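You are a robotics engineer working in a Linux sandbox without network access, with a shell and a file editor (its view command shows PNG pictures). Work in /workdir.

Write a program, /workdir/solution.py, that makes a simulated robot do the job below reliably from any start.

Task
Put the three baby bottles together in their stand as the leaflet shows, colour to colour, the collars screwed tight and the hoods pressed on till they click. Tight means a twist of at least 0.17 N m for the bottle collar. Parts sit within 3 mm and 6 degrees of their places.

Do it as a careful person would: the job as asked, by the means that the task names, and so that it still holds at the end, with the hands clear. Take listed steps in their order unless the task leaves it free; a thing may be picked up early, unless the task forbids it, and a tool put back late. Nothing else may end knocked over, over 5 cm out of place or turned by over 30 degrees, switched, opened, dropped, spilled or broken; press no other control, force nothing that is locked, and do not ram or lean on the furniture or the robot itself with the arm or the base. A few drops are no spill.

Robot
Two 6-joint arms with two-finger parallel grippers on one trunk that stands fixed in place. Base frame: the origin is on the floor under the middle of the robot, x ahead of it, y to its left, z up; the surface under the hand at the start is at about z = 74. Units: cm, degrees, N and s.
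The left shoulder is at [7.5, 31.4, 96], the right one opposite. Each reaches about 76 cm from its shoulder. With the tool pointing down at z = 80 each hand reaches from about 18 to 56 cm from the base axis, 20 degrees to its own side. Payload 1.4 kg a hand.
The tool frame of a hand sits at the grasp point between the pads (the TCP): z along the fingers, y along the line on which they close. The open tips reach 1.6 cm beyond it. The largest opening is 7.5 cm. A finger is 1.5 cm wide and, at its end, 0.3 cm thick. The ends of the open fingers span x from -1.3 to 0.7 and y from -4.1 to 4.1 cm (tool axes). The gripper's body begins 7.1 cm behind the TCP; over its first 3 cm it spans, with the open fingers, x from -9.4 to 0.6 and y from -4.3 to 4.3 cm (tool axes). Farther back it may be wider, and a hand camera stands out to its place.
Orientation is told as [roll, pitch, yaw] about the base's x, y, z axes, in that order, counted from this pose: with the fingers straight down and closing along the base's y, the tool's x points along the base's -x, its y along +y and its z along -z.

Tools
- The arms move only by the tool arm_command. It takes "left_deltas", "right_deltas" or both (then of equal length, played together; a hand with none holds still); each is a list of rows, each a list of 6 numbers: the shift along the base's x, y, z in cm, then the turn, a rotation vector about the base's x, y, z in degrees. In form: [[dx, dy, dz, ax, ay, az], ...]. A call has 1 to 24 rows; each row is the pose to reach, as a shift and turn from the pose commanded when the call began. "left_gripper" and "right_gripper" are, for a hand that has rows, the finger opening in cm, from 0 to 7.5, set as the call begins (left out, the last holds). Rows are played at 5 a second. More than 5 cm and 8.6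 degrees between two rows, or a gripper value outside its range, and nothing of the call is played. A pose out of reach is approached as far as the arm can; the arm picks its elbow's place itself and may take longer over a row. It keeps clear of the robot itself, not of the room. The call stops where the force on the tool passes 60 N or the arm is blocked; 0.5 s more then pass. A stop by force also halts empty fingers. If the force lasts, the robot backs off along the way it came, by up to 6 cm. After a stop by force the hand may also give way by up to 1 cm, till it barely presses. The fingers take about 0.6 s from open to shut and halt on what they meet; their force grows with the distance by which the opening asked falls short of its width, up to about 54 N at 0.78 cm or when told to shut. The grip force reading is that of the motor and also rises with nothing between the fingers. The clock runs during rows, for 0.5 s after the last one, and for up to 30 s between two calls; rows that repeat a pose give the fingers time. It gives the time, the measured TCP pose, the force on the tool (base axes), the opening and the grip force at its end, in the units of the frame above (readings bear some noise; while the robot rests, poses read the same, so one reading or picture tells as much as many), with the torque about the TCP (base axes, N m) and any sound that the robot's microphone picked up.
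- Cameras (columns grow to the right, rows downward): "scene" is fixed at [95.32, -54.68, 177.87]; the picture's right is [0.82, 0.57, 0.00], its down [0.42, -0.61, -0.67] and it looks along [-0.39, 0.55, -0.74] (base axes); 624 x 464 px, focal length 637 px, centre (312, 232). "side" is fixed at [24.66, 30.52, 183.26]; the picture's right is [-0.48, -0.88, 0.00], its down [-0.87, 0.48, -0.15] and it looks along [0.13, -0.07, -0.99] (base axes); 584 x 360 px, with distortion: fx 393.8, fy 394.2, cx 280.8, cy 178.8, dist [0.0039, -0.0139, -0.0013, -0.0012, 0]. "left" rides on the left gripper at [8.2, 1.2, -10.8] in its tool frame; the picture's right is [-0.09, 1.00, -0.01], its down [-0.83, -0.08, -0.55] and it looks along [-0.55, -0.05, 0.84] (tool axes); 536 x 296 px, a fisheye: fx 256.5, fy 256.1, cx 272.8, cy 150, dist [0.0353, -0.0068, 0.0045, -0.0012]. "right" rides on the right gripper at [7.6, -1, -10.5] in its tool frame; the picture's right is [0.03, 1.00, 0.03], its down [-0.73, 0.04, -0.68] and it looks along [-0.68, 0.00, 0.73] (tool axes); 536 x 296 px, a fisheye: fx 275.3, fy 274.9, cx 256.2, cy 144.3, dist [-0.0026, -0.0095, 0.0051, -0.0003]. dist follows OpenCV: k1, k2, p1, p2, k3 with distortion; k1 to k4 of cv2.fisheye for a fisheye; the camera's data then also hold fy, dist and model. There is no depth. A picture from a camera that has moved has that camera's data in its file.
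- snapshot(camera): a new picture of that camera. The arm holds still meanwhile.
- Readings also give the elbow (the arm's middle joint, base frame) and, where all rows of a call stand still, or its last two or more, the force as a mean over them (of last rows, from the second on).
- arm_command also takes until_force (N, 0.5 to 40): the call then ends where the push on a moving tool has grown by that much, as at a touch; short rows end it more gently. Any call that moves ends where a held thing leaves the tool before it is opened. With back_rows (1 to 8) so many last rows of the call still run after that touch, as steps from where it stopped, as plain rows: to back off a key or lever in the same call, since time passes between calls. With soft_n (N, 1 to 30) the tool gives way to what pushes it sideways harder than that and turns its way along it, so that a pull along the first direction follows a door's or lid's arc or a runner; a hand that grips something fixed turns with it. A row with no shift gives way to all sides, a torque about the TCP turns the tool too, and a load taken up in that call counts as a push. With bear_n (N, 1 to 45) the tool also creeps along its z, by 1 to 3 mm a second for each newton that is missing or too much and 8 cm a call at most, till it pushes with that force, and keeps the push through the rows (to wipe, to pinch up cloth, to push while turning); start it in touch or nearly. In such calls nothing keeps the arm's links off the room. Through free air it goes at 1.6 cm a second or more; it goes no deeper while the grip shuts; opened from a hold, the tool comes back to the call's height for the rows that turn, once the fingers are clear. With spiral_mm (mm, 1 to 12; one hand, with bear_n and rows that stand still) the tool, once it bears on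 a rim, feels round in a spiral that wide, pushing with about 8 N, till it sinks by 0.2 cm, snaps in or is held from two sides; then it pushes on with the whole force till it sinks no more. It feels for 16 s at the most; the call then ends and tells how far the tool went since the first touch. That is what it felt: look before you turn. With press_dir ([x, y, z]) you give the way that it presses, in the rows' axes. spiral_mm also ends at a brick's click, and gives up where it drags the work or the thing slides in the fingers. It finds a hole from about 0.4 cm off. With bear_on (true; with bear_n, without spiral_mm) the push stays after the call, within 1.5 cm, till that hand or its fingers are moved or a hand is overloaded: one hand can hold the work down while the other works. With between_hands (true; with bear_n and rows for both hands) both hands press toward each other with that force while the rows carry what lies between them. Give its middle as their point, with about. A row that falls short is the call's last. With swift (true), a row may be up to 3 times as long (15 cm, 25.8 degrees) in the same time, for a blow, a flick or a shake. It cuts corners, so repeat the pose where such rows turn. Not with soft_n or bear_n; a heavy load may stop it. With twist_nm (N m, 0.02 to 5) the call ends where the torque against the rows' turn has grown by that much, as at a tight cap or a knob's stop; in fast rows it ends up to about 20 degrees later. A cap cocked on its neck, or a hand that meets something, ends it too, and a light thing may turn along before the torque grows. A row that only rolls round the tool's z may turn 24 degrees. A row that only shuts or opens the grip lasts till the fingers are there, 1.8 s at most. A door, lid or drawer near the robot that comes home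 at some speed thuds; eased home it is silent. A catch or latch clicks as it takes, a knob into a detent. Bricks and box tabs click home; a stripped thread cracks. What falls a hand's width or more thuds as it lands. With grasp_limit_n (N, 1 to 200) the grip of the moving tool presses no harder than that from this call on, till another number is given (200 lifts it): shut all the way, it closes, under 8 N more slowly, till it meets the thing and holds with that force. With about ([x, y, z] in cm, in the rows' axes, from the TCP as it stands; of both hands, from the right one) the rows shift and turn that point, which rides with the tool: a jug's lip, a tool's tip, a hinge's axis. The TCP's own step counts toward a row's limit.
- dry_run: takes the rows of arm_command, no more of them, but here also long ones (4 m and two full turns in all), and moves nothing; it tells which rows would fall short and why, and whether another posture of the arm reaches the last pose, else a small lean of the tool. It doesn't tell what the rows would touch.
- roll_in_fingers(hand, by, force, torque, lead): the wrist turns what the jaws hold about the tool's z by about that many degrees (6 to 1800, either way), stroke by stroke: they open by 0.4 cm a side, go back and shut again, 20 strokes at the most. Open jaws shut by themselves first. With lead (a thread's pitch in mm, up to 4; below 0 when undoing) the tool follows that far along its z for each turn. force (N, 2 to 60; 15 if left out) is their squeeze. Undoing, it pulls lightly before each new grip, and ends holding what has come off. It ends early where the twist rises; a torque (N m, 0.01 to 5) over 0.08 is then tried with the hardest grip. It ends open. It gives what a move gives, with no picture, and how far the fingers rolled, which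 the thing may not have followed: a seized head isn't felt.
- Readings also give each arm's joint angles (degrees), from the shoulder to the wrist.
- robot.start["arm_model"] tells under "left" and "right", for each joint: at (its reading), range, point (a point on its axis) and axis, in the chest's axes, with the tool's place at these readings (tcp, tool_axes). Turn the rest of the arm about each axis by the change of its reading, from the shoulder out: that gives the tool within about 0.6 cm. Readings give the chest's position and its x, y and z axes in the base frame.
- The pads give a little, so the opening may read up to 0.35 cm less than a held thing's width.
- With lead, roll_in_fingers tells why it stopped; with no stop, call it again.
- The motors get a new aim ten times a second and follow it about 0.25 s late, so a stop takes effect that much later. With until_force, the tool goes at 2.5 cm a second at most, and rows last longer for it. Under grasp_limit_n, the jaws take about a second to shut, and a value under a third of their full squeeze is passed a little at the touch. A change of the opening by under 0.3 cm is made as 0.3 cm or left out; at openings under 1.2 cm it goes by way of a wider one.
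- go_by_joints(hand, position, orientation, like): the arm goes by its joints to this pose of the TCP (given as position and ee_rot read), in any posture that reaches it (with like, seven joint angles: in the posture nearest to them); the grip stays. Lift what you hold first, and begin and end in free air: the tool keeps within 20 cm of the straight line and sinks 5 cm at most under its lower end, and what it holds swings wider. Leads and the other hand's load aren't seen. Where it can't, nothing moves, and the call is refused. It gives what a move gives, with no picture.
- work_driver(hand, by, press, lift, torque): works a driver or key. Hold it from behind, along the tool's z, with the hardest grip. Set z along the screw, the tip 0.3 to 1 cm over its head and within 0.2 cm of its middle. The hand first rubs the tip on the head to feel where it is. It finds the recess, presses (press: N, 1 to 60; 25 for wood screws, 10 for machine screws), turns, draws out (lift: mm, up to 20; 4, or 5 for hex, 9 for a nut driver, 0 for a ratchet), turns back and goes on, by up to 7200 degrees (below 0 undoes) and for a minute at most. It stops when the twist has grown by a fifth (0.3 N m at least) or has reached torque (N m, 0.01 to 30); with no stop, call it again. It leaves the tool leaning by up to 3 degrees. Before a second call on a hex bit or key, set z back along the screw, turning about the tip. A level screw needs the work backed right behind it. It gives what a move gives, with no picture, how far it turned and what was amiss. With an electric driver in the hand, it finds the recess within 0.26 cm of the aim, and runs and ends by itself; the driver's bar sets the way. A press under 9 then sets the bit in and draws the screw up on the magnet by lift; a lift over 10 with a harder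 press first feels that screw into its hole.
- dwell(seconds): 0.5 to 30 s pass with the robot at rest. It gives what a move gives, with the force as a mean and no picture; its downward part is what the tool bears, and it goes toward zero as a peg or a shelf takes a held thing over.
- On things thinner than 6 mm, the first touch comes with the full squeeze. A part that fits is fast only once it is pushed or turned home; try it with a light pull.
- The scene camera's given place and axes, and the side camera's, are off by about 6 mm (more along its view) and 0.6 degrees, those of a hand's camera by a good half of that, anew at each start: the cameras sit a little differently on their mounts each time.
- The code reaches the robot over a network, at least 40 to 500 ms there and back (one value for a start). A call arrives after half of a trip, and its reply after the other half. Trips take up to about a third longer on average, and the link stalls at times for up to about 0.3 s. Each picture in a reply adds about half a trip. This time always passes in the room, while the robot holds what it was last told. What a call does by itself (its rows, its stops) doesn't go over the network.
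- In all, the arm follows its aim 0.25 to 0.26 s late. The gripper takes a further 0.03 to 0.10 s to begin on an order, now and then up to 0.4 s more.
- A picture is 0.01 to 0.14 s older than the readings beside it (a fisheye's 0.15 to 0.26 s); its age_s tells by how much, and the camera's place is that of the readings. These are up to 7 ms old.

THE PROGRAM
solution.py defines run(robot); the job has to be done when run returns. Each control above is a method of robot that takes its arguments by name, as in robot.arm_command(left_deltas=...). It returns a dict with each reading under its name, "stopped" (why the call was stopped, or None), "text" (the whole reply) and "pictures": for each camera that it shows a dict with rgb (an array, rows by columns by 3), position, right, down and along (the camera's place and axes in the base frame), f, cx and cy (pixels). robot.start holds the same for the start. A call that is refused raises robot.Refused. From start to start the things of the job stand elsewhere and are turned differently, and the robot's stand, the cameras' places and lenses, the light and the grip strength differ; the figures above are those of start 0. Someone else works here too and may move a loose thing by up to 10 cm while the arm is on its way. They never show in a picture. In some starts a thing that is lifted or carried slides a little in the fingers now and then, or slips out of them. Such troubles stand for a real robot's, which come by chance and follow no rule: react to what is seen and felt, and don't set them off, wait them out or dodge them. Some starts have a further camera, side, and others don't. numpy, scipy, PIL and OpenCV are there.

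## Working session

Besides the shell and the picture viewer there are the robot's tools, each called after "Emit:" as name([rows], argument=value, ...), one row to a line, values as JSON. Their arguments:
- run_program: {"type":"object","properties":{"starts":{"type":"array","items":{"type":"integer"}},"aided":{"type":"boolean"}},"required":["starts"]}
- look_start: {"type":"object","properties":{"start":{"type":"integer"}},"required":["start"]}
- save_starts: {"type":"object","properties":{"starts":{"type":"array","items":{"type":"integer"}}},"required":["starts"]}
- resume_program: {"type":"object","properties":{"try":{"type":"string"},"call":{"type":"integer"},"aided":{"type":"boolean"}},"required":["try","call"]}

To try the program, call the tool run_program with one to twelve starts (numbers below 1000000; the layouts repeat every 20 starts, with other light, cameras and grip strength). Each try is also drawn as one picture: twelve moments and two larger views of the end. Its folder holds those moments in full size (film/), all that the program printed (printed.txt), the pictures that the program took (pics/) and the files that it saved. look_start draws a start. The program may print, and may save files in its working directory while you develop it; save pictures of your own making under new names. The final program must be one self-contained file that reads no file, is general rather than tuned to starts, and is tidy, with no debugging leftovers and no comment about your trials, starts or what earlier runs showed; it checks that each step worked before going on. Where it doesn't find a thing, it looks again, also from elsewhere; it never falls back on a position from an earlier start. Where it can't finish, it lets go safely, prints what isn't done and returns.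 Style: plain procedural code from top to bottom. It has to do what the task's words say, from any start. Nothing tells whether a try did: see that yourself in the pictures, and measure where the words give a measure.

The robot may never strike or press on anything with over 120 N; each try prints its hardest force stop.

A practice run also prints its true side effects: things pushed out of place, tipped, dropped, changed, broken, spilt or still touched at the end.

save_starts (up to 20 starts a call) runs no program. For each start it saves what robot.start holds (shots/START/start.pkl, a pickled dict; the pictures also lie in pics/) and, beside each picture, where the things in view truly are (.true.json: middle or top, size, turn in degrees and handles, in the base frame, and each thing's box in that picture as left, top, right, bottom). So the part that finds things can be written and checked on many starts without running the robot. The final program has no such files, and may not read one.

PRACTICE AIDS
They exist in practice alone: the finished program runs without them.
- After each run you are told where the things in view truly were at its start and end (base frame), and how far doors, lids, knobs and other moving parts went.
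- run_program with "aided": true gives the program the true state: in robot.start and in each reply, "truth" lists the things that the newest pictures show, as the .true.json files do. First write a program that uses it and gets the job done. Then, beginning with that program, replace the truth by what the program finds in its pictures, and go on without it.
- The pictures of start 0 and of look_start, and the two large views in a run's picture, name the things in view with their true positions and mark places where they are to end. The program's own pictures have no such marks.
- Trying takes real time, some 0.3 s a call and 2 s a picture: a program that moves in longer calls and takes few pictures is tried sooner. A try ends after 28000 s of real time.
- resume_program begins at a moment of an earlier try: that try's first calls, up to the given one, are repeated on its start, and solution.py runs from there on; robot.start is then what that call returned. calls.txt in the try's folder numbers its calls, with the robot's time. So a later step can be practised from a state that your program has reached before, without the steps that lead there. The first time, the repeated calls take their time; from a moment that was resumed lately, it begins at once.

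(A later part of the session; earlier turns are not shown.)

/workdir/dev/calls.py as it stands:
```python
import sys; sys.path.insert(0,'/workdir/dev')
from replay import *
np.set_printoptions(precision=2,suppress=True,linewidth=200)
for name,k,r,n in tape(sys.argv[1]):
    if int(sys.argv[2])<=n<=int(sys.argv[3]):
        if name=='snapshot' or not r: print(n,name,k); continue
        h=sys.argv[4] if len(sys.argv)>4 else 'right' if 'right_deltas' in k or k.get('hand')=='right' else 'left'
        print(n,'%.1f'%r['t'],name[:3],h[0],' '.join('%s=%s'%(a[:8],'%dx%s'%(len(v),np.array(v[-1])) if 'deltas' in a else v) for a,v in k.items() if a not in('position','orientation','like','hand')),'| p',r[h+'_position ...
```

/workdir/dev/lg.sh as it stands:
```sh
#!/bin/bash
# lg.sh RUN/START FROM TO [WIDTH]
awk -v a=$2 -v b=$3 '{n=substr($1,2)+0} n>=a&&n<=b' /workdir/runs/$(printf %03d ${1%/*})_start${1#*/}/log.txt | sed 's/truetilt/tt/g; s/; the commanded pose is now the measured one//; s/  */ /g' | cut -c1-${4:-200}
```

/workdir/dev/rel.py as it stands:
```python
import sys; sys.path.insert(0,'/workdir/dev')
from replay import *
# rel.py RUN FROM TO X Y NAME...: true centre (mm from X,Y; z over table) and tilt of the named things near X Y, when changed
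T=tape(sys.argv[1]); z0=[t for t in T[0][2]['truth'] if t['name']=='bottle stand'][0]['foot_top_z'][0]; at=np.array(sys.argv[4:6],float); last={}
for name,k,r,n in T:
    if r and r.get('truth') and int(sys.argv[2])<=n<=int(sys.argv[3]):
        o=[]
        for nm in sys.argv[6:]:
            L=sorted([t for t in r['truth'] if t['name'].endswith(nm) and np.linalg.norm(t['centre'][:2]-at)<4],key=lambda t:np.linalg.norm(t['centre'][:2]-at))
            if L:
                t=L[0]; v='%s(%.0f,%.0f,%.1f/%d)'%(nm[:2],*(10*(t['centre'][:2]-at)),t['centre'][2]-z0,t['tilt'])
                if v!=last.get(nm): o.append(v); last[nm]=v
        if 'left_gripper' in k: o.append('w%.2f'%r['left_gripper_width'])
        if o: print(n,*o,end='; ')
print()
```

```bash
cd /workdir && export OMP_NUM_THREADS=1; bash dev/lg.sh 31/50 706 750 210; python3 dev/rel.py 31/50 712 800 39.7 22.9 hood collar; python3 dev/calls.py 31/50 724 735 | cut -c1-220
```

```text
[707 1249] look l yhoo:100 phoo:100
[712 1255] settle 0.15 5 [-0.03 -0.01 0.45] [-0.06 0.07 -0.11]
[714 1258] look l yhoo:100 phoo:100 | yhoo at [ 34.99 -17.62 0.03] tilt 0.2 err [0.89 0.17 0.05] tt 0 inhand [ 0.47 -0.01 2.7 ] 21.7
[714 1258] -> yhoo at [ 34.99 -17.62 0.03] tilt 0.2 err [0.89 0.17 0.05] tt 0 inhand [ 0.47 -0.01 2.7 ] 21.7 left tcp [ 34.7 -17.15 2.71] F [2.0, -2.4, 0.6] M [0.05, 0.06, 0.0] w 4.33 g 11.2
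[716 1260] look l yhoo:100 phoo:100 | yhoo at [ 34.93 -17.41 4.24] tilt 0.9 err [0.85 0.25 0.06] tt 1 inhand [ 0.46 -0. 2.69] 21.6
[716 1260] -> yhoo at [ 34.93 -17.41 4.24] tilt 0.9 err [0.85 0.25 0.06] tt 1 inhand [ 0.46 -0. 2.69] 21.6
[716 1260] lower yhoo yellow 
[718 1266] look l gcol:100 ycol:99 pcol:99 ghoo:88 yhoo:95 phoo:100 ttea:100 gbot:89 ybot:90 pbot:97 | yhoo at [40.69 23.16 17.81] tilt 0.4 err [0.81 0.15 0.03] tt 0 inhand [0.46 0. 2.67] 21.6
[719 1268] settle 0.25 1 [ 0.21 0.02 -0.34] [ 0.19 0.05 -0.33]
[721 1269] look l gcol:100 ycol:90 pcol:100 ghoo:91 yhoo:96 phoo:100 ttea:100 gbot:90 ybot:80 pbot:96 | yhoo at [40.71 23.13 14.59] tilt 0.8 err [0.78 0.23 0.11] tt 1 inhand [0.48 0. 2.66] 21.9
[725 1275] settle 0.08 4 [0.12 0.02 0.44] [-0.03 0.05 -0.12]
[726 1275] look l gcol:100 ycol:94 pcol:100 ghoo:91 yhoo:90 phoo:95 ttea:100 gbot:94 ybot:88 pbot:99 | yhoo at [40.57 23.12 14.04] tilt 0.6 err [0.74 0.22 0.06] tt 1 inhand [0.48 0. 2.65] 22.2
[727 1277] settle 0.11 1 [ 0.18 -0.05 0.79] [ 0.08 -0.02 0.18]
[727 1277] -> yhoo at [40.46 23.15 13.42] tilt 0.5 err [0.78 0.24 0.04] tt 0 inhand [0.48 0. 2.65] 22.2 seat [40.46 23.15 12.95] left tcp [39.94 23.24 16.06] F [-3.6, 0.5, -1.1] M [-0.02, -0.01, -0.03] w 4.54 g
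[734 1289] check_seated yhoo yellow 
[736 1291] look l gcol:100 pcol:100 ghoo:84 yhoo:92 phoo:100 ttea:97 gbot:87 ybot:86 pbot:97
[738 1293] look l gcol:100 pcol:100 ghoo:87 yhoo:89 phoo:100 ttea:95 gbot:85 ybot:83 pbot:95
[740 1295] look l gcol:100 pcol:100 ghoo:88 yhoo:74 phoo:100 ttea:96 gbot:90 ybot:89 pbot:95
[740 1295] TROUBLE the yellow hood does not sit in its place yhoo at [40.57 23.06 13.25] tilt 0.0 err [ 2.07 -0.34 0.27] tt 24
[740 1295] NOTE Trying again: the yellow hood does not sit in its place.
[742 1299] fit_part hood yellow real 1985 cpu 117
[742 1299] pick left yhoo -0.20 0.17 
[744 1302] look l gcol:100 ycol:94 pcol:100 ghoo:97 yhoo:?36 phoo:100 ttea:100 gbot:82 ybot:80 pbot:93
[744 1302] take_hold left yhoo -0.20 0.17 
[746 1304] look l gcol:100 ycol:92 pcol:99 ghoo:89 yhoo:?43 phoo:100 ttea:100 gbot:88 ybot:89 pbot:96
[748 1307] look l gcol:100 pcol:100 ghoo:90 yhoo:45 phoo:100 ttea:96 gbot:90 ybot:78 pbot:96 | yhoo at [40.36 23.04 12.96] tilt 0.8 err [ 1.93 -0.16 -0.02] tt 24 inhand [ 0.6 -0.08 3.06] 9.3
[748 1307] SLID True 0.45->0.70 [-0.02 -0.02 0.86] -6.5 yhoo at [40.52 22.98 12.12] tilt 7.3 err [ 1.82 -0.15 -0.88] tt 24 inhand [ 0.59 -0.1 3.92] 2.8
[748 1307] -> yhoo at [40.52 22.98 12.12] tilt 7.3 err [ 1.82 -0.15 -0.88] tt 24 inhand [ 0.59 -0.1 3.92] 2.8 left tcp [40.44 23.09 16.08] F [-1.0, 1.1, 1.4] M [-0.01, 0.04, 0.01] w 4.38 g 13.5
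[750 1310] look l gcol:100 ycol:99 pcol:100 ghoo:94 yhoo:52 phoo:100 ttea:98 gbot:78 ybot:82 pbot:92 | yhoo at [40.53 23. 16.67] tilt 7.4 err [ 1.83 -0.12 -0.83] tt 24 inhand [ 0.58 -0.11 3.92] 2.1
[750 1310] SLID True 0.52->0.76 [-0.31 -0.07 -0.06] -7.5 yhoo at [40.81 22.88 16.78] tilt 14.9 err [ 1.81 -0.13 -0.78] tt 24 inhand [ 0.27 -0.18 3.86] -5.4
[750 1310] -> yhoo at [40.81 22.88 16.78] tilt 14.9 err [ 1.81 -0.13 -0.78] tt 24 inhand [ 0.27 -0.18 3.86] -5.4
[750 1310] lower yhoo yellow 
712 co(0,1,12.6/0); 713 w4.33; 717 ho(2,1,20.2/0); 719 ho(2,1,20.2/1); 720 ho(2,0,17.0/1); 721 ho(2,0,16.9/1); 722 ho(-1,1,16.2/1); 724 ho(0,0,16.3/1); 725 ho(1,0,16.4/1); 727 ho(0,0,15.8/0); 728 ho(-1,1,15.5/0); 729 co(-1,1,12.6/0); 730 ho(-1,1,15.4/0) co(0,1,12.6/0); 733 ho(-6,2,16.3/5) co(1,1,12.6/0); 734 ho(-12,5,15.4/24) w6.43; 741 w6.43; 743 w6.43; 747 ho(-13,3,15.4/24) co(0,0,12.7/1) w4.38; 749 ho(-13,3,19.9/24) co(0,1,12.6/0); 751 ho(-5,7,21.6/9); 753 ho(-6,8,17.8/9); 755 ho(-6,7,17.5/9); 756 ho(-6,7,17.4/9); 757 ho(-5,7,17.5/9); 759 ho(-6,8,16.6/8); 761 ho(-4,7,16.5/8); 762 ho(-3,6,16.1/6) co(-1,0,12.6/1); 763 ho(-3,5,16.0/4) co(-1,0,12.7/1); 764 ho(-13,12,15.4/26) co(-3,3,12.7/1); 765 ho(-17,14,15.4/28) co(-5,4,12.7/3); 766 ho(-18,15,15.4/28) co(-5,6,12.8/4); 767 ho(-11,8,15.4/24) co(0,1,12.6/0) w6.42; 769 w6.42; 773 ho(-14,3,15.5/24) co(0,-1,12.7/1) w4.40; 775 ho(-14,3,20.1/24) co(0,1,12.6/0); 777 ho(0,6,21.5/9); 779 ho(-1,5,17.9/9); 781 ho(-1,5,17.4/8); 782 ho(-1,5,17.1/8); 785 ho(-1,5,17.2/8); 786 ho(1,4,17.3/8); 788 ho(0,5,16.8/8); 789 ho(-1,5,16.2/7); 790 ho(-1,4,16.1/7); 791 ho(-1,2,15.6/7) co(-1,-1,12.6/0); 792 ho(-1,0,15.4/0) co(-1,0,12.6/0); 793 ho(-7,11,15.6/5) co(-6,9,12.8/5); 794 ho(-6,9,15.6/4) co(-5,8,12.8/4); 796 ho(0,0,15.5/0) co(0,0,12.6/0) w6.38; 798 w7.49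; 800 w7.49; 
724 1273.6 arm l left_del=1x[ 0.09 -0.02  0.09 -0.03 -0.16 -0.  ] | p [39.2, 22.94, 91.11] F [-3.9, 0.0, -3.1] M [-0.01, -0.06, 0.0] w 4.54 g 18.9  
725 1274.8 arm l left_del=1x[-0.15 -0.03  0.02  0.02 -0.03 -0.1 ] | p [39.25, 22.88, 91.17] F [-0.5, 0.8, -0.8] M [0.01, 0.02, -0.05] w 4.54 g 18.9  
726 snapshot {'camera': 'left'}
727 1276.8 arm l left_del=2x[-0.16  0.05 -1.1   0.4   1.91  0.03] | p [39.18, 22.88, 90.53] F [-3.6, 0.5, -1.1] M [-0.02, -0.01, -0.03] w 4.54 g 18.5  
728 1278.2 arm l left_del=2x[-0.85  0.28 -0.7   0.7   2.14  0.11] | p [39.07, 22.9, 90.27] F [-0.4, -0.3, 1.5] M [0.01, -0.03, -0.03] w 4.54 g 18.7  
729 1279.8 arm l left_del=3x[-1.15  0.25 -1.19  0.79  3.26  0.03] | p [39.0, 22.98, 90.14] F [1.6, -1.3, 6.0] M [-0.02, 0.03, 0.0] w 4.54 g 18.6  
730 1281.3 arm l left_del=3x[-1.42  0.37 -1.21  0.78  3.59 -0.  ] | p [38.97, 23.01, 90.07] F [2.6, -1.1, 10.9] M [-0.02, 0.03, -0.03] w 4.54 g 18.3  
731 1282.9 arm l left_del=3x[-1.39  0.32 -1.03  0.88  3.6   0.11] | p [38.92, 22.99, 89.95] F [0.8, 0.3, 17.1] M [-0.02, -0.03, 0.0] w 4.54 g 18.6  
732 1284.4 arm l left_del=3x[-1.42  0.28 -0.97  0.76  3.55 -0.11] | p [38.71, 23.03, 89.78] F [-0.7, -0.6, 19.9] M [-0.02, -0.02, -0.03] w 4.54 g 19.0  
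733 1287.3 arm l left_del=10x[  5.68  -1.24   4.42  -3.17 -14.71   0.06] | p [38.38, 23.07, 88.97] F [-2.4, 1.1, -2.1] M [-0.02, -0.04, -0.02] w 4.54 g 15.3  
734 1289.3 arm l left_del=5x[-0.22  0.05 -0.56  0.22  1.03 -0.  ] grasp_li=200 left_gri=6.4 | p [38.39, 23.11, 89.0] F [-1.5, -0.3, -0.7] M [0.0, -0.02, -0.02] w 6.43 g 0.1  
735 1291.1 arm l left_del=4x[ 0.01  0.01  6.3  -0.11 -0.24  0.1 ] | p [38.45, 23.13, 94.63] F [-1.4, 0.5, -5.0] M [-0.03, -0.16, 0.04] w 6.43 g 0.1  
```

```bash
cd /workdir && export OMP_NUM_THREADS=1; python3 dev/rel.py 31/55 868 943 48.3 9.8 hood collar; python3 dev/calls.py 31/55 880 890 | cut -c1-220;  python3 dev/ins.py 31 hoo
```

```text
868 ho(0,-1,16.6/0) co(0,-1,12.7/0); 869 ho(0,-1,16.7/1); 871 ho(0,-1,16.8/1); 874 ho(0,0,16.5/1); 876 ho(1,-1,16.8/1); 878 ho(0,-1,16.8/1); 880 ho(0,-1,16.6/1); 881 ho(-1,-1,16.5/1); 882 ho(-2,0,15.9/0) co(-1,-1,12.7/1); 883 ho(-1,-1,15.6/0); 884 ho(0,-1,15.5/0) co(0,-1,12.7/0); 885 ho(0,0,15.5/0) co(0,0,12.7/0); 887 co(0,-1,12.7/0); 888 co(0,0,12.7/0); 889 ho(3,6,15.8/12) co(0,-1,12.7/0) w6.43; 896 w6.43; 898 w6.43; 904 ho(0,0,15.5/0) co(0,0,12.7/0) w4.56; 906 ho(-1,0,20.2/0); 908 ho(-3,-2,20.6/0); 910 ho(-2,-1,20.7/0); 911 ho(-2,-1,16.7/0); 913 ho(-1,0,16.3/0); 914 ho(-1,0,16.4/0); 916 ho(0,0,16.6/0); 917 ho(0,0,16.6/1); 918 ho(0,-1,16.6/1); 919 ho(-1,0,15.6/1) co(-1,0,12.7/0); 920 ho(0,0,15.5/1) co(0,0,12.7/0); 921 ho(0,-1,15.5/0) co(0,-1,12.7/0); 924 ho(0,0,15.5/0) co(0,0,12.7/0); 927 ho(1,0,15.5/0) w6.36; 931 w1.97; 935 ho(0,0,15.5/0); 937 ho(0,0,15.5/1); 938 ho(-1,0,15.4/2); 939 ho(-1,-1,15.4/1) co(-1,-1,12.7/1); 941 ho(0,0,15.4/0) co(0,0,12.7/0); 942 w6.43; 
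880 1100.8 arm l left_del=1x[-0.07  0.04 -0.56  0.29  0.6   0.  ] | p [47.87, 9.96, 90.93] F [-0.8, 0.7, 0.9] M [0.02, 0.04, 0.04] w 4.52 g 18.7  
881 1101.6 arm l left_del=1x[-0.05  0.04 -0.47  0.31  0.53  0.02] | p [47.8, 9.92, 90.77] F [-0.1, -0.2, 1.9] M [0.07, 0.02, 0.0] w 4.52 g 18.6  
882 1102.4 arm l left_del=1x[-0.13  0.06 -0.55  0.3   0.66 -0.  ] | p [47.64, 9.94, 90.19] F [-3.2, 1.1, 0.3] M [-0.01, 0.01, -0.01] w 4.52 g 18.7  
883 1103.2 arm l left_del=1x[-0.37  0.17 -0.1   0.57  0.31 -0.14] | p [47.72, 9.99, 89.91] F [5.3, -2.4, 2.7] M [0.02, 0.02, -0.02] w 4.52 g 18.8  
884 1104.4 arm l left_del=3x[-0.5   0.38 -1.58  1.12  1.95 -0.01] | p [47.81, 10.02, 89.74] F [4.9, -0.8, 9.2] M [0.03, -0.01, 0.02] w 4.52 g 18.8  
885 1105.6 arm l left_del=3x[-0.71  0.46 -1.75  1.57  2.43  0.  ] | p [47.75, 10.04, 89.63] F [-1.5, 1.2, 10.0] M [-0.01, -0.06, 0.0] w 4.52 g 18.1  
886 1106.9 arm l left_del=3x[-0.89  0.47 -1.61  1.51  2.58 -0.02] | p [47.75, 10.04, 89.57] F [4.7, -2.7, 18.0] M [0.03, 0.01, -0.04] w 4.52 g 18.8  
887 1108.1 arm l left_del=3x[-0.92  0.48 -1.52  1.52  2.47 -0.13] | p [47.73, 10.07, 89.42] F [0.8, -0.1, 21.7] M [0.02, -0.08, 0.0] w 4.52 g 18.4  
888 1110.7 arm l left_del=10x[  3.51  -1.89   6.69  -6.17 -11.22   0.12] | p [47.83, 9.99, 89.83] F [-1.9, 1.9, 0.9] M [0.0, -0.01, -0.02] w 4.52 g 19.0  
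889 1112.4 arm l left_del=5x[ 0.04 -0.03  0.24 -0.17 -0.29 -0.01] grasp_li=200 left_gri=6.4 | p [47.74, 10.08, 89.7] F [-2.4, 1.4, -0.8] M [0.02, -0.02, 0.01] w 6.43 g 0.1  
890 1113.8 arm l left_del=4x[-0.03  0.04  5.79 -0.04  0.43  0.04] | p [47.64, 10.1, 96.03] F [-7.4, 3.4, -2.1] M [-0.02, -0.09, -0.06] w 6.43 g 0.1  
43: 0.7(1,0) 0.5(0,0) 0.5(0,1) 0.0(0,1) | 0.6(0,1) 0.2(0,0) 0.2(0,0) 0.0(0,0) | 1.1(1,1) 0.3(0,1) 0.2(0,0) 0.1(0,0) | 
47: 0.9(0,-1) 0.5(-1,0) 0.2(0,0) 0.1(0,0) | 0.6(0,1) 0.2(0,0) 0.1(-1,0) 0.1(0,0) | 0.7(-1,0) 0.2(0,0) 0.1(0,0) 0.1(0,0) | 
50: 1.0(0,0) 0.6(-1,0) 0.2(0,0) 0.0(-1,0) | 1.0(1,-1) 0.4(0,-1) 0.1(-1,0) 0.0(-1,0) | 1.2(-6,7) 1.2(-6,7) 1.1(-4,6) 0.0(-10,9) | 1.4(0,4) 0.8(-1,4) 0.7(-1,3) 0.2(-1,2) | 
51: 0.5(-1,0) 0.5(-1,0) 0.3(0,0) 0.1(-1,0) | 1.1(1,0) 0.5(-1,0) 0.2(0,0) 0.1(-1,0) | 0.9(0,-1) 0.4(0,0) 0.2(0,0) 0.1(-1,0) | 
52: 1.0(0,0) 0.4(0,0) 0.2(0,0) 0.0(-1,1) | 0.4(-1,0) 0.3(0,0) 0.1(-1,0) 0.0(0,0) | 1.0(0,-1) 0.6(-1,0) 0.2(-1,0) -0.1(0,1) | 
53: 0.6(1,1) 0.6(1,1) 0.2(0,0) -0.1(-1,0) | 0.7(2,1) 0.7(1,0) 0.7(2,0) 0.4(4,0) | 1.1(1,-1) 0.7(0,-1) 0.3(-1,0) -0.1(0,0) | 
54: 
55: 0.9(0,0) 0.4(-1,0) 0.2(0,0) 0.1(-1,0) | 0.5(-1,0) 0.4(0,0) 0.2(0,1) 0.1(-1,0) | 1.1(-1,0) 0.5(-1,1) 0.2(0,0) 0.1(0,0) | 0.2(0,0) 0.1(0,0) 0.1(0,0) 0.1(0,0) | 
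56: 0.5(1,0) 0.1(0,0) 0.1(-1,0) 0.1(-1,0) | 0.5(-1,0) 0.1(0,0) 0.1(0,0) 0.1(-1,0) | 0.5(-1,-1) 0.4(0,0) 0.2(0,0) 0.1(-1,0) | 
57: 0.6(1,-1) 0.6(1,-1) 0.3(-1,0) 0.0(-1,0) | 1.2(0,0) 0.2(0,0) 0.1(0,0) 0.0(0,0) | 0.9(1,0) 0.3(0,0) 0.2(0,0) 0.0(0,0) | 
58: 0.5(0,1) 0.3(0,1) 0.3(-1,1) 0.1(0,1) | 0.7(1,0) 0.2(0,0) 0.1(0,0) 0.0(0,0) | 0.4(-1,0) 0.1(0,1) 0.1(0,0) 0.0(0,0) | 
59: 1.2(1,-1) 0.6(0,-1) 0.3(-1,0) 0.0(0,0) | 0.9(0,0) 0.3(0,0) 0.2(0,0) 0.1(-1,1) | 0.8(1,0) 0.2(1,1) 0.2(0,0) 0.1(0,1) | 
```

```bash
cd /workdir && wc -l src/*.py && cat src/a_head.py src/b_kin.py src/c_move.py
```

```text
  134 src/a_head.py
  115 src/b_kin.py
  183 src/c_move.py
  473 src/d_see.py
  203 src/e_find.py
  217 src/f_plan.py
  443 src/g_work.py
  128 src/h_job.py
 1896 total
"""Put three baby bottles together in their stand.

Frames: the robot is commanded in its base frame.  Everything else is worked out
in the table frame, which has the base frame's axes and z = 0 on the table top.
Lengths are in cm; angles are in radians unless a name or a comment says degrees.
"""
import copy
import itertools

import cv2
import numpy as np
from scipy.linalg import block_diag
from scipy.spatial.transform import Rotation

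HANDS = ("left", "right")
OTHER = {"left": "right", "right": "left"}
COLOURS = ("green", "yellow", "pink")
UP = np.array([0.0, 0.0, 1.0])

# ---------------------------------------------------------------- the arms

TABLE_HEIGHT = 74.0
SHOULDER = {"left": np.array([6.0, 30.0, 96.0]), "right": np.array([6.0, -30.0, 96.0])}
TOOL_DOWN = np.diag([-1.0, 1.0, -1.0])
WRIST_TO_TCP = np.array([4.4, 0.0, 16.635])
# Joints: swivel, shoulder, elbow, wrist pitch, wrist side, roll.
LOWER = np.radians([-140, -88, 25, -88, -88, -118])
UPPER = np.radians([140, 118, 175, 88, 88, 118])
DEAD_BAND = np.radians([0.2, 0.65, 0.6, 0.55, 0.5, 0.4])
SLIP = np.radians([0.24, 0.42, 0.4, 0.42, 0.36, 0.3])  # how far a joint jumps when it breaks loose
STIFFNESS = np.array([80.0, 80.0, 80.0, 10.0, 10.0, 10.0])  # N m per radian
PLAY_WIDTH = np.radians(0.17)
SHOULDER_ONLY = np.array([0, 1, 0, 0, 0, 0])

# Sections of a finger: tool z, how far it reaches along tool x, its inner and its outer face.
FINGER = np.array([[1.55, -0.5, 0.01, 0.17], [0.65, -1.4, 0.01, 0.33], [-0.5, -2.4, 0.04, 0.53],
                   [-1.5, -3.25, 0.11, 0.7], [-5.35, -8.2, 0.3, 2.35], [-6.15, -9.4, 0.3, 2.35]])
FINGER_BACK = 0.75
PAD = np.array([-0.1, 0.0, 0.8])  # where a held part's axis crosses the pads, in the tool frame
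# Opposite corners of the beam that the arms stand on, and of their two columns.
BODY = np.array([[[-12, -42, 8.5], [17, 42, 15.5]], [[0, 23.5, 15], [13.3, 36.5, 27]], [[0, -36.5, 15], [13.3, -23.5, 27]]])

# High poses, as swivel (degrees), distance from the shoulder, pitch and twist (degrees), and height if not the usual.
PARK = {"left": (35, 26, 5, 0, 26.5), "right": (-25, 26, 5, 0, 26.5)}
SURVEY = {"left": [(40, 19, 20, -20), (62, 22, -3, 0), (50, 34, 10, 20), (30, 28, 0, -20), (24, 37, 5, -20),
                   (20, 19, -5, -20), (10, 28, 20, -20), (0, 37, 15, -20), (0, 17, 20, 0), (-10, 28, 0, 20),
                   (-20, 37, 5, 20), (-30, 45, 15, -20), (-30, 28, 25, 20), (-20, 19, 22, 20)],
          "right": [(10, 25, 22, 20), (20, 17, 15, 0), (20, 37, 10, 20), (40, 28, 5, -20), (40, 20, 20, -20)]}

# What makes the true hand differ from the read one; the pictures estimate all of it.
BASE, OFFSET, SAG, PLAY, DRIFT, MOUNT = (slice(k, k + 6) for k in range(0, 36, 6))
CALIBRATION = np.r_[0, 0, -0.25, np.radians([0, -0.85, 0]),
                    np.radians([0, 0, 0.5, 0, 0, 0]),
                    np.radians([0, 0.05, -0.05, 0.55, 0.9, 0]),
                    np.radians([0.15, 0.05, 0.03, 0.03, 0.1, 0.05]),
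                    np.zeros(12)]
CALIBRATION_SD = np.r_[1.0, 0.3, 0.3, np.radians([0.2, 0.35, 0.05]),
                       np.radians([0.5, 0.45, 0.6, 2.5, 1.9, 2.5]),
                       np.radians([0, 0.03, 0.12, 0.2, 0.3, 0]),
                       np.radians([0.03, 0.03, 0.02, 0.02, 0.03, 0.02]),
                       np.radians([0.04, 0.05, 0.05, 0.07, 0.07, 0.07]),
                       0.32, 0.24, 0.4, np.radians([0.3, 0.3, 0.3])]

# ---------------------------------------------------------------- the parts

# Half outlines (radius, height) of the round parts, from the bottom up.
PROFILE = {
    "bottle": np.array([[0, 0], [2.26, 0], [2.46, 0.33], [2.54, 3.0], [2.55, 8.2], [2.49, 9.04], [2.28, 9.7],
                        [1.84, 10.4], [1.77, 12.22], [0, 12.22]]),
    "vent": np.array([[0, -8.55], [0.43, -8.55], [0.48, -3.1], [1.42, -0.85], [1.42, -0.03], [1.77, -0.03],
                      [1.77, 0.15], [0.89, 0.15], [0.89, 1.26], [0.73, 1.38], [0, 1.38]]),
    "teat": np.array([[0, -0.02], [1.78, -0.02], [1.77, 0.2], [1.3, 0.21], [1.32, 1.26], [1.19, 1.76],
                      [0.55, 2.61], [0.53, 3.03], [0.54, 3.51], [0.37, 3.74], [0, 3.8]]),
    "collar": np.array([[0, 0], [2.25, 0], [2.28, 1.1], [2.17, 1.48], [1.99, 2.06], [0, 2.06]]),
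    "hood": np.array([[0, 0], [2.28, 0], [2.29, 2.42], [2.22, 3.19], [2.14, 3.77], [1.9, 4.22],
                      [1.68, 4.53], [1.21, 4.71], [0, 4.8]]),
}
# Further circles that show on a part: radius, height, and whether they lie on its top.
MARKINGS = {"bottle": [(2.56, 2.97, False), (2.55, 3.32, False), (2.55, 7.42, False), (2.55, 8.5, False),
                       (1.53, 12.22, True)],
            "vent": [(0.37, 1.38, True)], "teat": [], "collar": [(1.41, 2.06, True)], "hood": []}
# The parts as stacks of cylinders (radius, bottom, top), for keeping clear of them.
SOLID = {"bottle": [(2.55, 0, 9.7), (1.9, 0, 12.2)], "vent": [(1.76, -0.8, 0.15), (0.84, -8.55, 1.35)],
         "teat": [(1.77, 0, 0.2), (1.34, 0, 1.9), (0.7, 0, 3.8)], "collar": [(2.28, 0, 2.1)],
         "hood": [(2.31, 0, 4.8)]}
STAND_SIZE = np.array([13.52, 4.51, 3.33])  # half length, half width, height
RACK_SIZE = np.array([11.0, 2.6, 10.0])
HOLE_PITCH, HOLE_RADIUS = 8.5, 2.59

# For the search: the part of the table to go through, the heights of what doesn't stand on the table itself,
# and the circles (radius, height) that show each kind's colour.
WORK_AREA = np.array([[16, -42], [76, 82]])
REST = {"vent": RACK_SIZE[2] + 0.05, "hole": STAND_SIZE[2]}
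PAINT = {"collar": (2.1, 1.7), "hood": (2.0, 4.0), "teat": (1.0, 2.0), "bottle": (2.56, 7.95), "vent": (0.89, 0.6),
         "hole": (0, 0)}
SHADE = {"green": "green", "yellow": "yellow", "pink": "pink", "tan": "yellow"}
LEAST_LIKENESS = {"collar": 0.45, "hood": 0.45, "teat": 0.43, "bottle": 0.28, "vent": 0.36, "hole": 0.45}

VOTE = {True: 1, None: 0, False: -1}  # a picture bears a thing out, doesn't tell, or denies it
BLUR = 0.3  # pixels by which an outline may seem larger or smaller than it is

# The leaflet's order, and each part's height once it is in its place.
SEAT = {"bottle": 0.78, "vent": 13.0, "teat": 13.17, "collar": 11.62, "hood": 12.95}
# Heights of a part over its place: where it arrives, where it must be centred, where it has entered, where it ends.
WAY_DOWN = {"bottle": (4.4, 2.5, 2.1, 0.1), "vent": (9.6, 0.4, 0.2, 0.2), "teat": (3.0, 0.9, 0.7, 0.7),
            "collar": (6.4, 1.7, 1.2, 0.5), "hood": (5.2, 0.6, 0.3, 0.3)}
# A part that stays higher than this has met a rim; so has a collar that does after its first stroke.
STUCK, STUCK_AFTER_STROKE = {"bottle": 1.8, "vent": 0.9, "collar": 1.6, "hood": 0.5}, 0.9
ASIDE = (0, -0.15, 0.15, 0, -0.3, 0.3)  # how far ahead of its place a part is aimed, attempt by attempt
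# Per kind: the fingertips' height on the part, the opening that it reads there,
# the opening to come with, and the squeeze in N.
GRIP = {"bottle": (7.0, 4.95, 7.5, 25), "vent": (0.35, 1.75, 4.0, 6), "teat": (0.6, 2.66, 4.5, 5),
        "collar": (0.3, 4.51, 6.2, 200), "hood": (1.2, 4.52, 6.4, 15)}
SOFT = ("vent", "teat", "hood")  # the jaws squash these
MOST_PITCH = {"bottle": 54, "vent": 58, "teat": 30, "collar": 22, "hood": 38}  # degrees, for putting a part in its place
EMPTY = 0.6  # jaws that shut to less than this hold nothing
ROUND_TEAT = 2.3  # the opening at which a held teat is round enough to go over the vent
THREAD, THREAD_LEAD = 560, 0.29 / 360  # degrees that run a collar down, and cm for each
TIGHT = 0.5  # N m as the wrist reads it, friction included; well over what the collar needs

# The link to the robot with its newest reading, each arm's state, the things on the table,
# the fixed boxes to keep clear of, the parts in each hole, the covariance of all estimates, and the steps done.
LINK = {}
ARM = {}
THINGS = []
BOXES = {}
STACKS = {}
BELIEF = {}
DONE = set()


class Trouble(Exception):
    """A step could not be done."""

# ================================================================ geometry

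def turn(vector):
    """Rotation matrix of a rotation vector."""
    return cv2.Rodrigues(np.asarray(vector, float))[0]


def turn_vector(matrix):
    return Rotation.from_matrix(matrix).as_rotvec()


def about(axis, angle):
    """Rotation matrix about the x, y or z axis (0, 1, 2)."""
    return turn(np.eye(3)[axis] * angle)


def unit(vector):
    return vector / (np.linalg.norm(vector, axis=-1, keepdims=True) + 1e-12)


def tool_axes(yaw, pitch):
    """Tool axes with level jaws, the fingers leaning forward by pitch from straight down."""
    return about(2, yaw) @ about(1, -pitch) @ TOOL_DOWN


def bearing(hand, point):
    return np.arctan2(point[1] - SHOULDER[hand][1], point[0] - SHOULDER[hand][0])


# ================================================================ kinematics

def chain(hand, q):
    """Joint places and axes, the TCP and the tool axes in the base frame."""
    swivel = about(2, q[0])
    upper = swivel @ about(1, q[1])
    fore = upper @ about(1, q[2] - np.pi / 2)
    wrist = fore @ about(1, q[3] - np.pi / 2)
    palm = wrist @ about(0, q[4])
    tool = palm @ about(2, q[5]) @ TOOL_DOWN
    links = [SHOULDER[hand], swivel @ [2, 0, 0], upper @ [0, 0, 26.4], fore @ [24.5, 0, 6],
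             wrist @ [0, 0, -7.395], np.zeros(3)]
    places = np.cumsum(links, axis=0)
    axes = np.array([UP, swivel[:, 1], swivel[:, 1], swivel[:, 1], wrist[:, 0], palm[:, 2]])
    return places, axes, places[5] + tool @ WRIST_TO_TCP, tool


def forward(hand, q):
    return chain(hand, q)[2:]


def inverse(hand, point, axes):
    """Joint angles for a pose in the base frame, or None beyond the arm's length."""
    wrist = point - axes @ WRIST_TO_TCP - SHOULDER[hand]
    swivel = np.arctan2(wrist[1], wrist[0])
    m = about(2, -swivel) @ axes @ TOOL_DOWN
    pitch = np.arctan2(m[0, 2], m[2, 2])
    x = np.hypot(wrist[0], wrist[1]) - 2 + 7.395 * np.sin(pitch)
    z = wrist[2] + 7.395 * np.cos(pitch)
    fore = np.hypot(24.5, 6)
    cosine = (x * x + z * z - 26.4 ** 2 - fore ** 2) / (2 * 26.4 * fore)
    if abs(cosine) > 1:
        return None
    bend = np.arccos(cosine)
    shoulder = np.arctan2(x, z) - np.arctan2(fore * np.sin(bend), 26.4 + fore * cosine)
    elbow = bend + np.arctan2(6, 24.5)
    return np.array([swivel, shoulder, elbow, pitch - shoulder - elbow + np.pi,
                     np.arcsin(np.clip(-m[1, 2], -1, 1)), np.arctan2(m[1, 0], m[1, 1])])


def jacobian(hand, q):
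    """Motion of the TCP (metres, radians) per radian of each joint."""
    places, axes, tcp, _ = chain(hand, q)
    return np.vstack([np.cross(axes, tcp - places).T / 100, axes.T])


def weight_torques(hand, q):
    """Roughly what the arm's own weight puts on each joint, in N m."""
    places, axes, _, tool = chain(hand, q)
    centres = np.array([places[0], places[1:3].mean(0), places[2:4].mean(0),
                        0.3 * places[3] + 0.7 * places[4], places[4] + tool @ [0, 0, 2],
                        places[4] + tool @ [1, 0, 8]])
    weights = -0.098 * np.array([0, 1.2, 0.9, 0.45, 0.4, 0.6])[:, None] * UP
    return np.array([axes[j] @ np.cross(centres[j:] - places[j], weights[j:]).sum(0)
                     for j in range(6)])


def joint_errors(cal, torques, play):
    return cal[OFFSET] + cal[SAG] * torques + cal[PLAY] * play + cal[DRIFT]


def true_hand(hand, cal, q, torques, play):
    """The TCP and tool axes in the table frame, for joints that read q."""
    point, axes = forward(hand, q + joint_errors(cal, torques, play))
    lean = turn(cal[BASE][3:])
    return (SHOULDER[hand] + cal[BASE][:3] - TABLE_HEIGHT * UP + lean @ (point - SHOULDER[hand]),
            lean @ axes)


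def hand_pose(hand):
    arm = ARM[hand]
    return true_hand(hand, arm["cal"], arm["q"], weight_torques(hand, arm["q"]), arm["play"])


def joints_for(hand, point, axes, margin=0.03):
    """What the joints must read for a pose in the table frame; None if it is out of reach."""
    cal = ARM[hand]["cal"]
    back = turn(-cal[BASE][3:])
    origin = SHOULDER[hand] + cal[BASE][:3] - TABLE_HEIGHT * UP
    q = inverse(hand, SHOULDER[hand] + back @ (point - origin), back @ axes)
    if q is None:
        return None
    q = q - joint_errors(cal, weight_torques(hand, q), 0.0)
    return q if np.all(q > LOWER + margin) and np.all(q < UPPER - margin) else None


# ================================================================ moving

def take_reading(reply):
    """Note the newest reading, and follow each joint's play and drift."""
    LINK["now"] = reply
    LINK["clicks"] += any(sound in str(reply.get("heard")) for sound in ("snap", "click"))
    for hand, arm in ARM.items():
        axes = Rotation.from_euler("xyz", reply[hand + "_ee_rot"], degrees=True).as_matrix()
        q = inverse(hand, np.array(reply[hand + "_position"], float), axes @ TOOL_DOWN)
        if q is None:
            continue
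        step = q - arm["q"]
        step[np.abs(step) < np.radians(0.02)] = 0
        arm["q"] = q
        arm["play"] = np.clip(arm["play"] - step / PLAY_WIDTH, -1, 1)
        keep = np.exp(-np.sqrt(np.abs(step) / np.radians(8)))
        rows = arm["index"][DRIFT]
        cov = BELIEF["cov"]
        arm["cal"][DRIFT] *= keep
        cov[rows] *= keep[:, None]
        cov[:, rows] *= keep
        cov[rows, rows] += (1 - keep ** 2) * CALIBRATION_SD[DRIFT] ** 2


def jaw_width(hand):
    return LINK["now"][hand + "_gripper_width"]


def wrench(hand):
    return np.r_[LINK["now"][hand + "_force"], LINK["now"][hand + "_moment"]]


def anchor(hand):
    """After a call that ended early: make the motors aim at the very pose that they read."""
    now, robot = LINK["now"], LINK["robot"]
    ARM[hand]["aim"] = ARM[hand]["q"]
    try:
        take_reading(robot.go_by_joints(hand=hand, position=now[hand + "_position"],
                                        orientation=now[hand + "_ee_rot"], like=now[hand + "_joint angles"]))
    except robot.Refused:
        pass


def play_aims(hand, aims, opening=None, **options):
    """Send the motors' aim through these joint angles, one row each."""
    arm = ARM[hand]
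    for first in range(0, len(aims), 24):
        part = aims[first:first + 24]
        point, axes = forward(hand, arm["aim"])
        rows = []
        for aim in part:
            row_point, row_axes = forward(hand, aim)
            rows.append(np.r_[row_point - point, np.degrees(turn_vector(row_axes @ axes.T))].tolist())
        order = {hand + "_deltas": rows, **options}
        if opening is not None:
            order[hand + "_gripper"] = float(opening)
        reply = LINK["robot"].arm_command(**order)
        take_reading(reply)
        arm["aim"] = np.array(part[-1])
        if reply["stopped"] or any("out of reach" in key for key in reply):
            for each in HANDS:
                anchor(each)
            raise Trouble(reply["stopped"] or "the %s arm fell short of a pose" % hand)


def in_rows(hand, waypoints, speed, start=None):
    """Rows from the present aim, or from start, through these joint angles, at most speed cm apart."""
    rows, last = [], ARM[hand]["aim"] if start is None else start
    for goal in waypoints:
        count = 1
        while True:
            steps = np.linspace(last, goal, count + 1)
            poses = [forward(hand, q) for q in steps]
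            worst = max(max(np.linalg.norm(b[0] - a[0]) / speed,
                            np.linalg.norm(turn_vector(b[1] @ a[1].T)) / np.radians(7.5))
                        for a, b in zip(poses, poses[1:]))
            if worst <= 1:
                break
            count = max(count + 1, int(count * worst))
        rows += list(steps[1:])
        last = goal
    return rows


def line_joints(hand, start, goal, spacing):
    """Joint angles along the straight line between two poses; None if it leaves the reach."""
    twist = turn_vector(goal[1] @ start[1].T)
    length = max(np.linalg.norm(goal[0] - start[0]) / spacing, np.linalg.norm(twist) / np.radians(6.5))
    count = max(1, int(np.ceil(length)))
    path = [joints_for(hand, start[0] + k * (goal[0] - start[0]), turn(k * twist) @ start[1],
                       0.03 if k == 1 else 0.01) for k in np.linspace(0, 1, count + 1)[1:]]
    return None if any(q is None for q in path) else path


def with_lead(hand, path, share=0.75):
    """Aims that lead each moving joint by its friction and its play, so that it keeps to the path."""
    arm = ARM[hand]
    slack = arm["cal"][PLAY]
    last, side, aims = arm["q"] + slack * arm["play"], np.zeros(6), []
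    for q in path:
        moves = np.abs(q - last) > np.radians(0.05)
        side = np.where(moves, np.sign(q - last), side)
        last = np.where(moves, q, last)
        aims.append(np.where(side == 0, arm["q"], q + side * (slack + share * DEAD_BAND)))
    return aims


def follow(hand, path, opening=None):
    play_aims(hand, in_rows(hand, with_lead(hand, path), 4.8), opening)


def eased_aim(hand):
    """The present aim, taken back so far that no joint is about to slip."""
    arm = ARM[hand]
    return arm["q"] + np.clip(arm["aim"] - arm["q"], -0.4 * DEAD_BAND, 0.4 * DEAD_BAND)


def settle(hand, point, axes, within, lever=PAD, movable=1):
    """Bring the point that rides at lever from the TCP to its place, by the fewest slips of the joints."""
    arm, goal = ARM[hand], joints_for(hand, point, axes, 0.0)
    if goal is None:
        return
    motion = jacobian(hand, goal).T
    effect = np.c_[(100 * motion[:, :3] + np.cross(motion[:, 3:], axes @ lever)) * [1, 1, 0.5], 2.5 * motion[:, 3:]]
    for nudge in range(14):
        slack = arm["cal"][PLAY]
        miss = (goal - arm["q"] - slack * arm["play"]) * movable
        nearest = np.round((miss + slack * (np.sign(miss) + arm["play"])) / SLIP)
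        slips = np.array(list(itertools.product(*({0, n - 1, n, n + 1} for n in nearest)))) * movable
        moves = slips * SLIP + slack * (np.clip(arm["play"] - slips * SLIP / PLAY_WIDTH, -1, 1) - arm["play"])
        best = slips[np.argmin(np.linalg.norm((moves - miss) @ effect, axis=1) + 0.012 * (slips != 0).sum(1))]
        if np.linalg.norm(miss @ effect) <= within * (1 + nudge / 12) or not best.any():
            return
        side = np.sign(best)
        lead = np.clip((arm["aim"] - arm["q"]) * side + 0.45 * SLIP, 0.85 * DEAD_BAND, 2.5 * DEAD_BAND)
        aim = np.where(best == 0, eased_aim(hand), arm["q"] + side * (lead - SLIP) + best * SLIP)
        play_aims(hand, in_rows(hand, [np.clip(aim, LOWER, UPPER)], 0.8))


def swung_up(hand, point, axes, height):
    """The pose from which the shoulder alone lowers the hand by this height to the given one."""
    q = joints_for(hand, point, axes)
    if q is None:
        raise Trouble("the %s hand cannot reach a pose" % hand)
    q = q + SHOULDER_ONLY * height / (100 * jacobian(hand, q)[2, 1])
    return true_hand(hand, ARM[hand]["cal"], q, weight_torques(hand, q), 0.0)


def go(hand, point, axes, speed=3.5, within=None, opening=None, lever=PAD):
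    """Move the hand in a straight line; with within, end that close to the pose."""
    path = line_joints(hand, hand_pose(hand), (point, axes), speed)
    if path is None:
        raise Trouble("the %s hand cannot reach a pose" % hand)
    follow(hand, path, opening)
    if within is not None:
        settle(hand, point, axes, within, lever)


def rise(hand, height):
    point, axes = hand_pose(hand)
    go(hand, point + height * UP, axes, speed=1.5)


def set_jaws(hand, opening, force=200):
    """Open or shut the jaws. A soft part's first touch may end the call, which is then made again."""
    rows = 5 if opening else 8 if force >= 8 else 14
    for _ in range(3):
        try:
            return play_aims(hand, in_rows(hand, [eased_aim(hand)] * rows, 2.0), opening, grasp_limit_n=force)
        except Trouble:
            pass
    raise Trouble("the %s jaws do not come to rest" % hand)


def bearing_down(hand, q, force):
    """The aim that makes the hand at q push down with this force."""
    return q - jacobian(hand, q)[2] * force / STIFFNESS


def press(hand, force):
    """Push down where the hand is; a force of zero lets the arm relax."""
    play_aims(hand, in_rows(hand, [bearing_down(hand, ARM[hand]["q"], force)], 0.8))
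```

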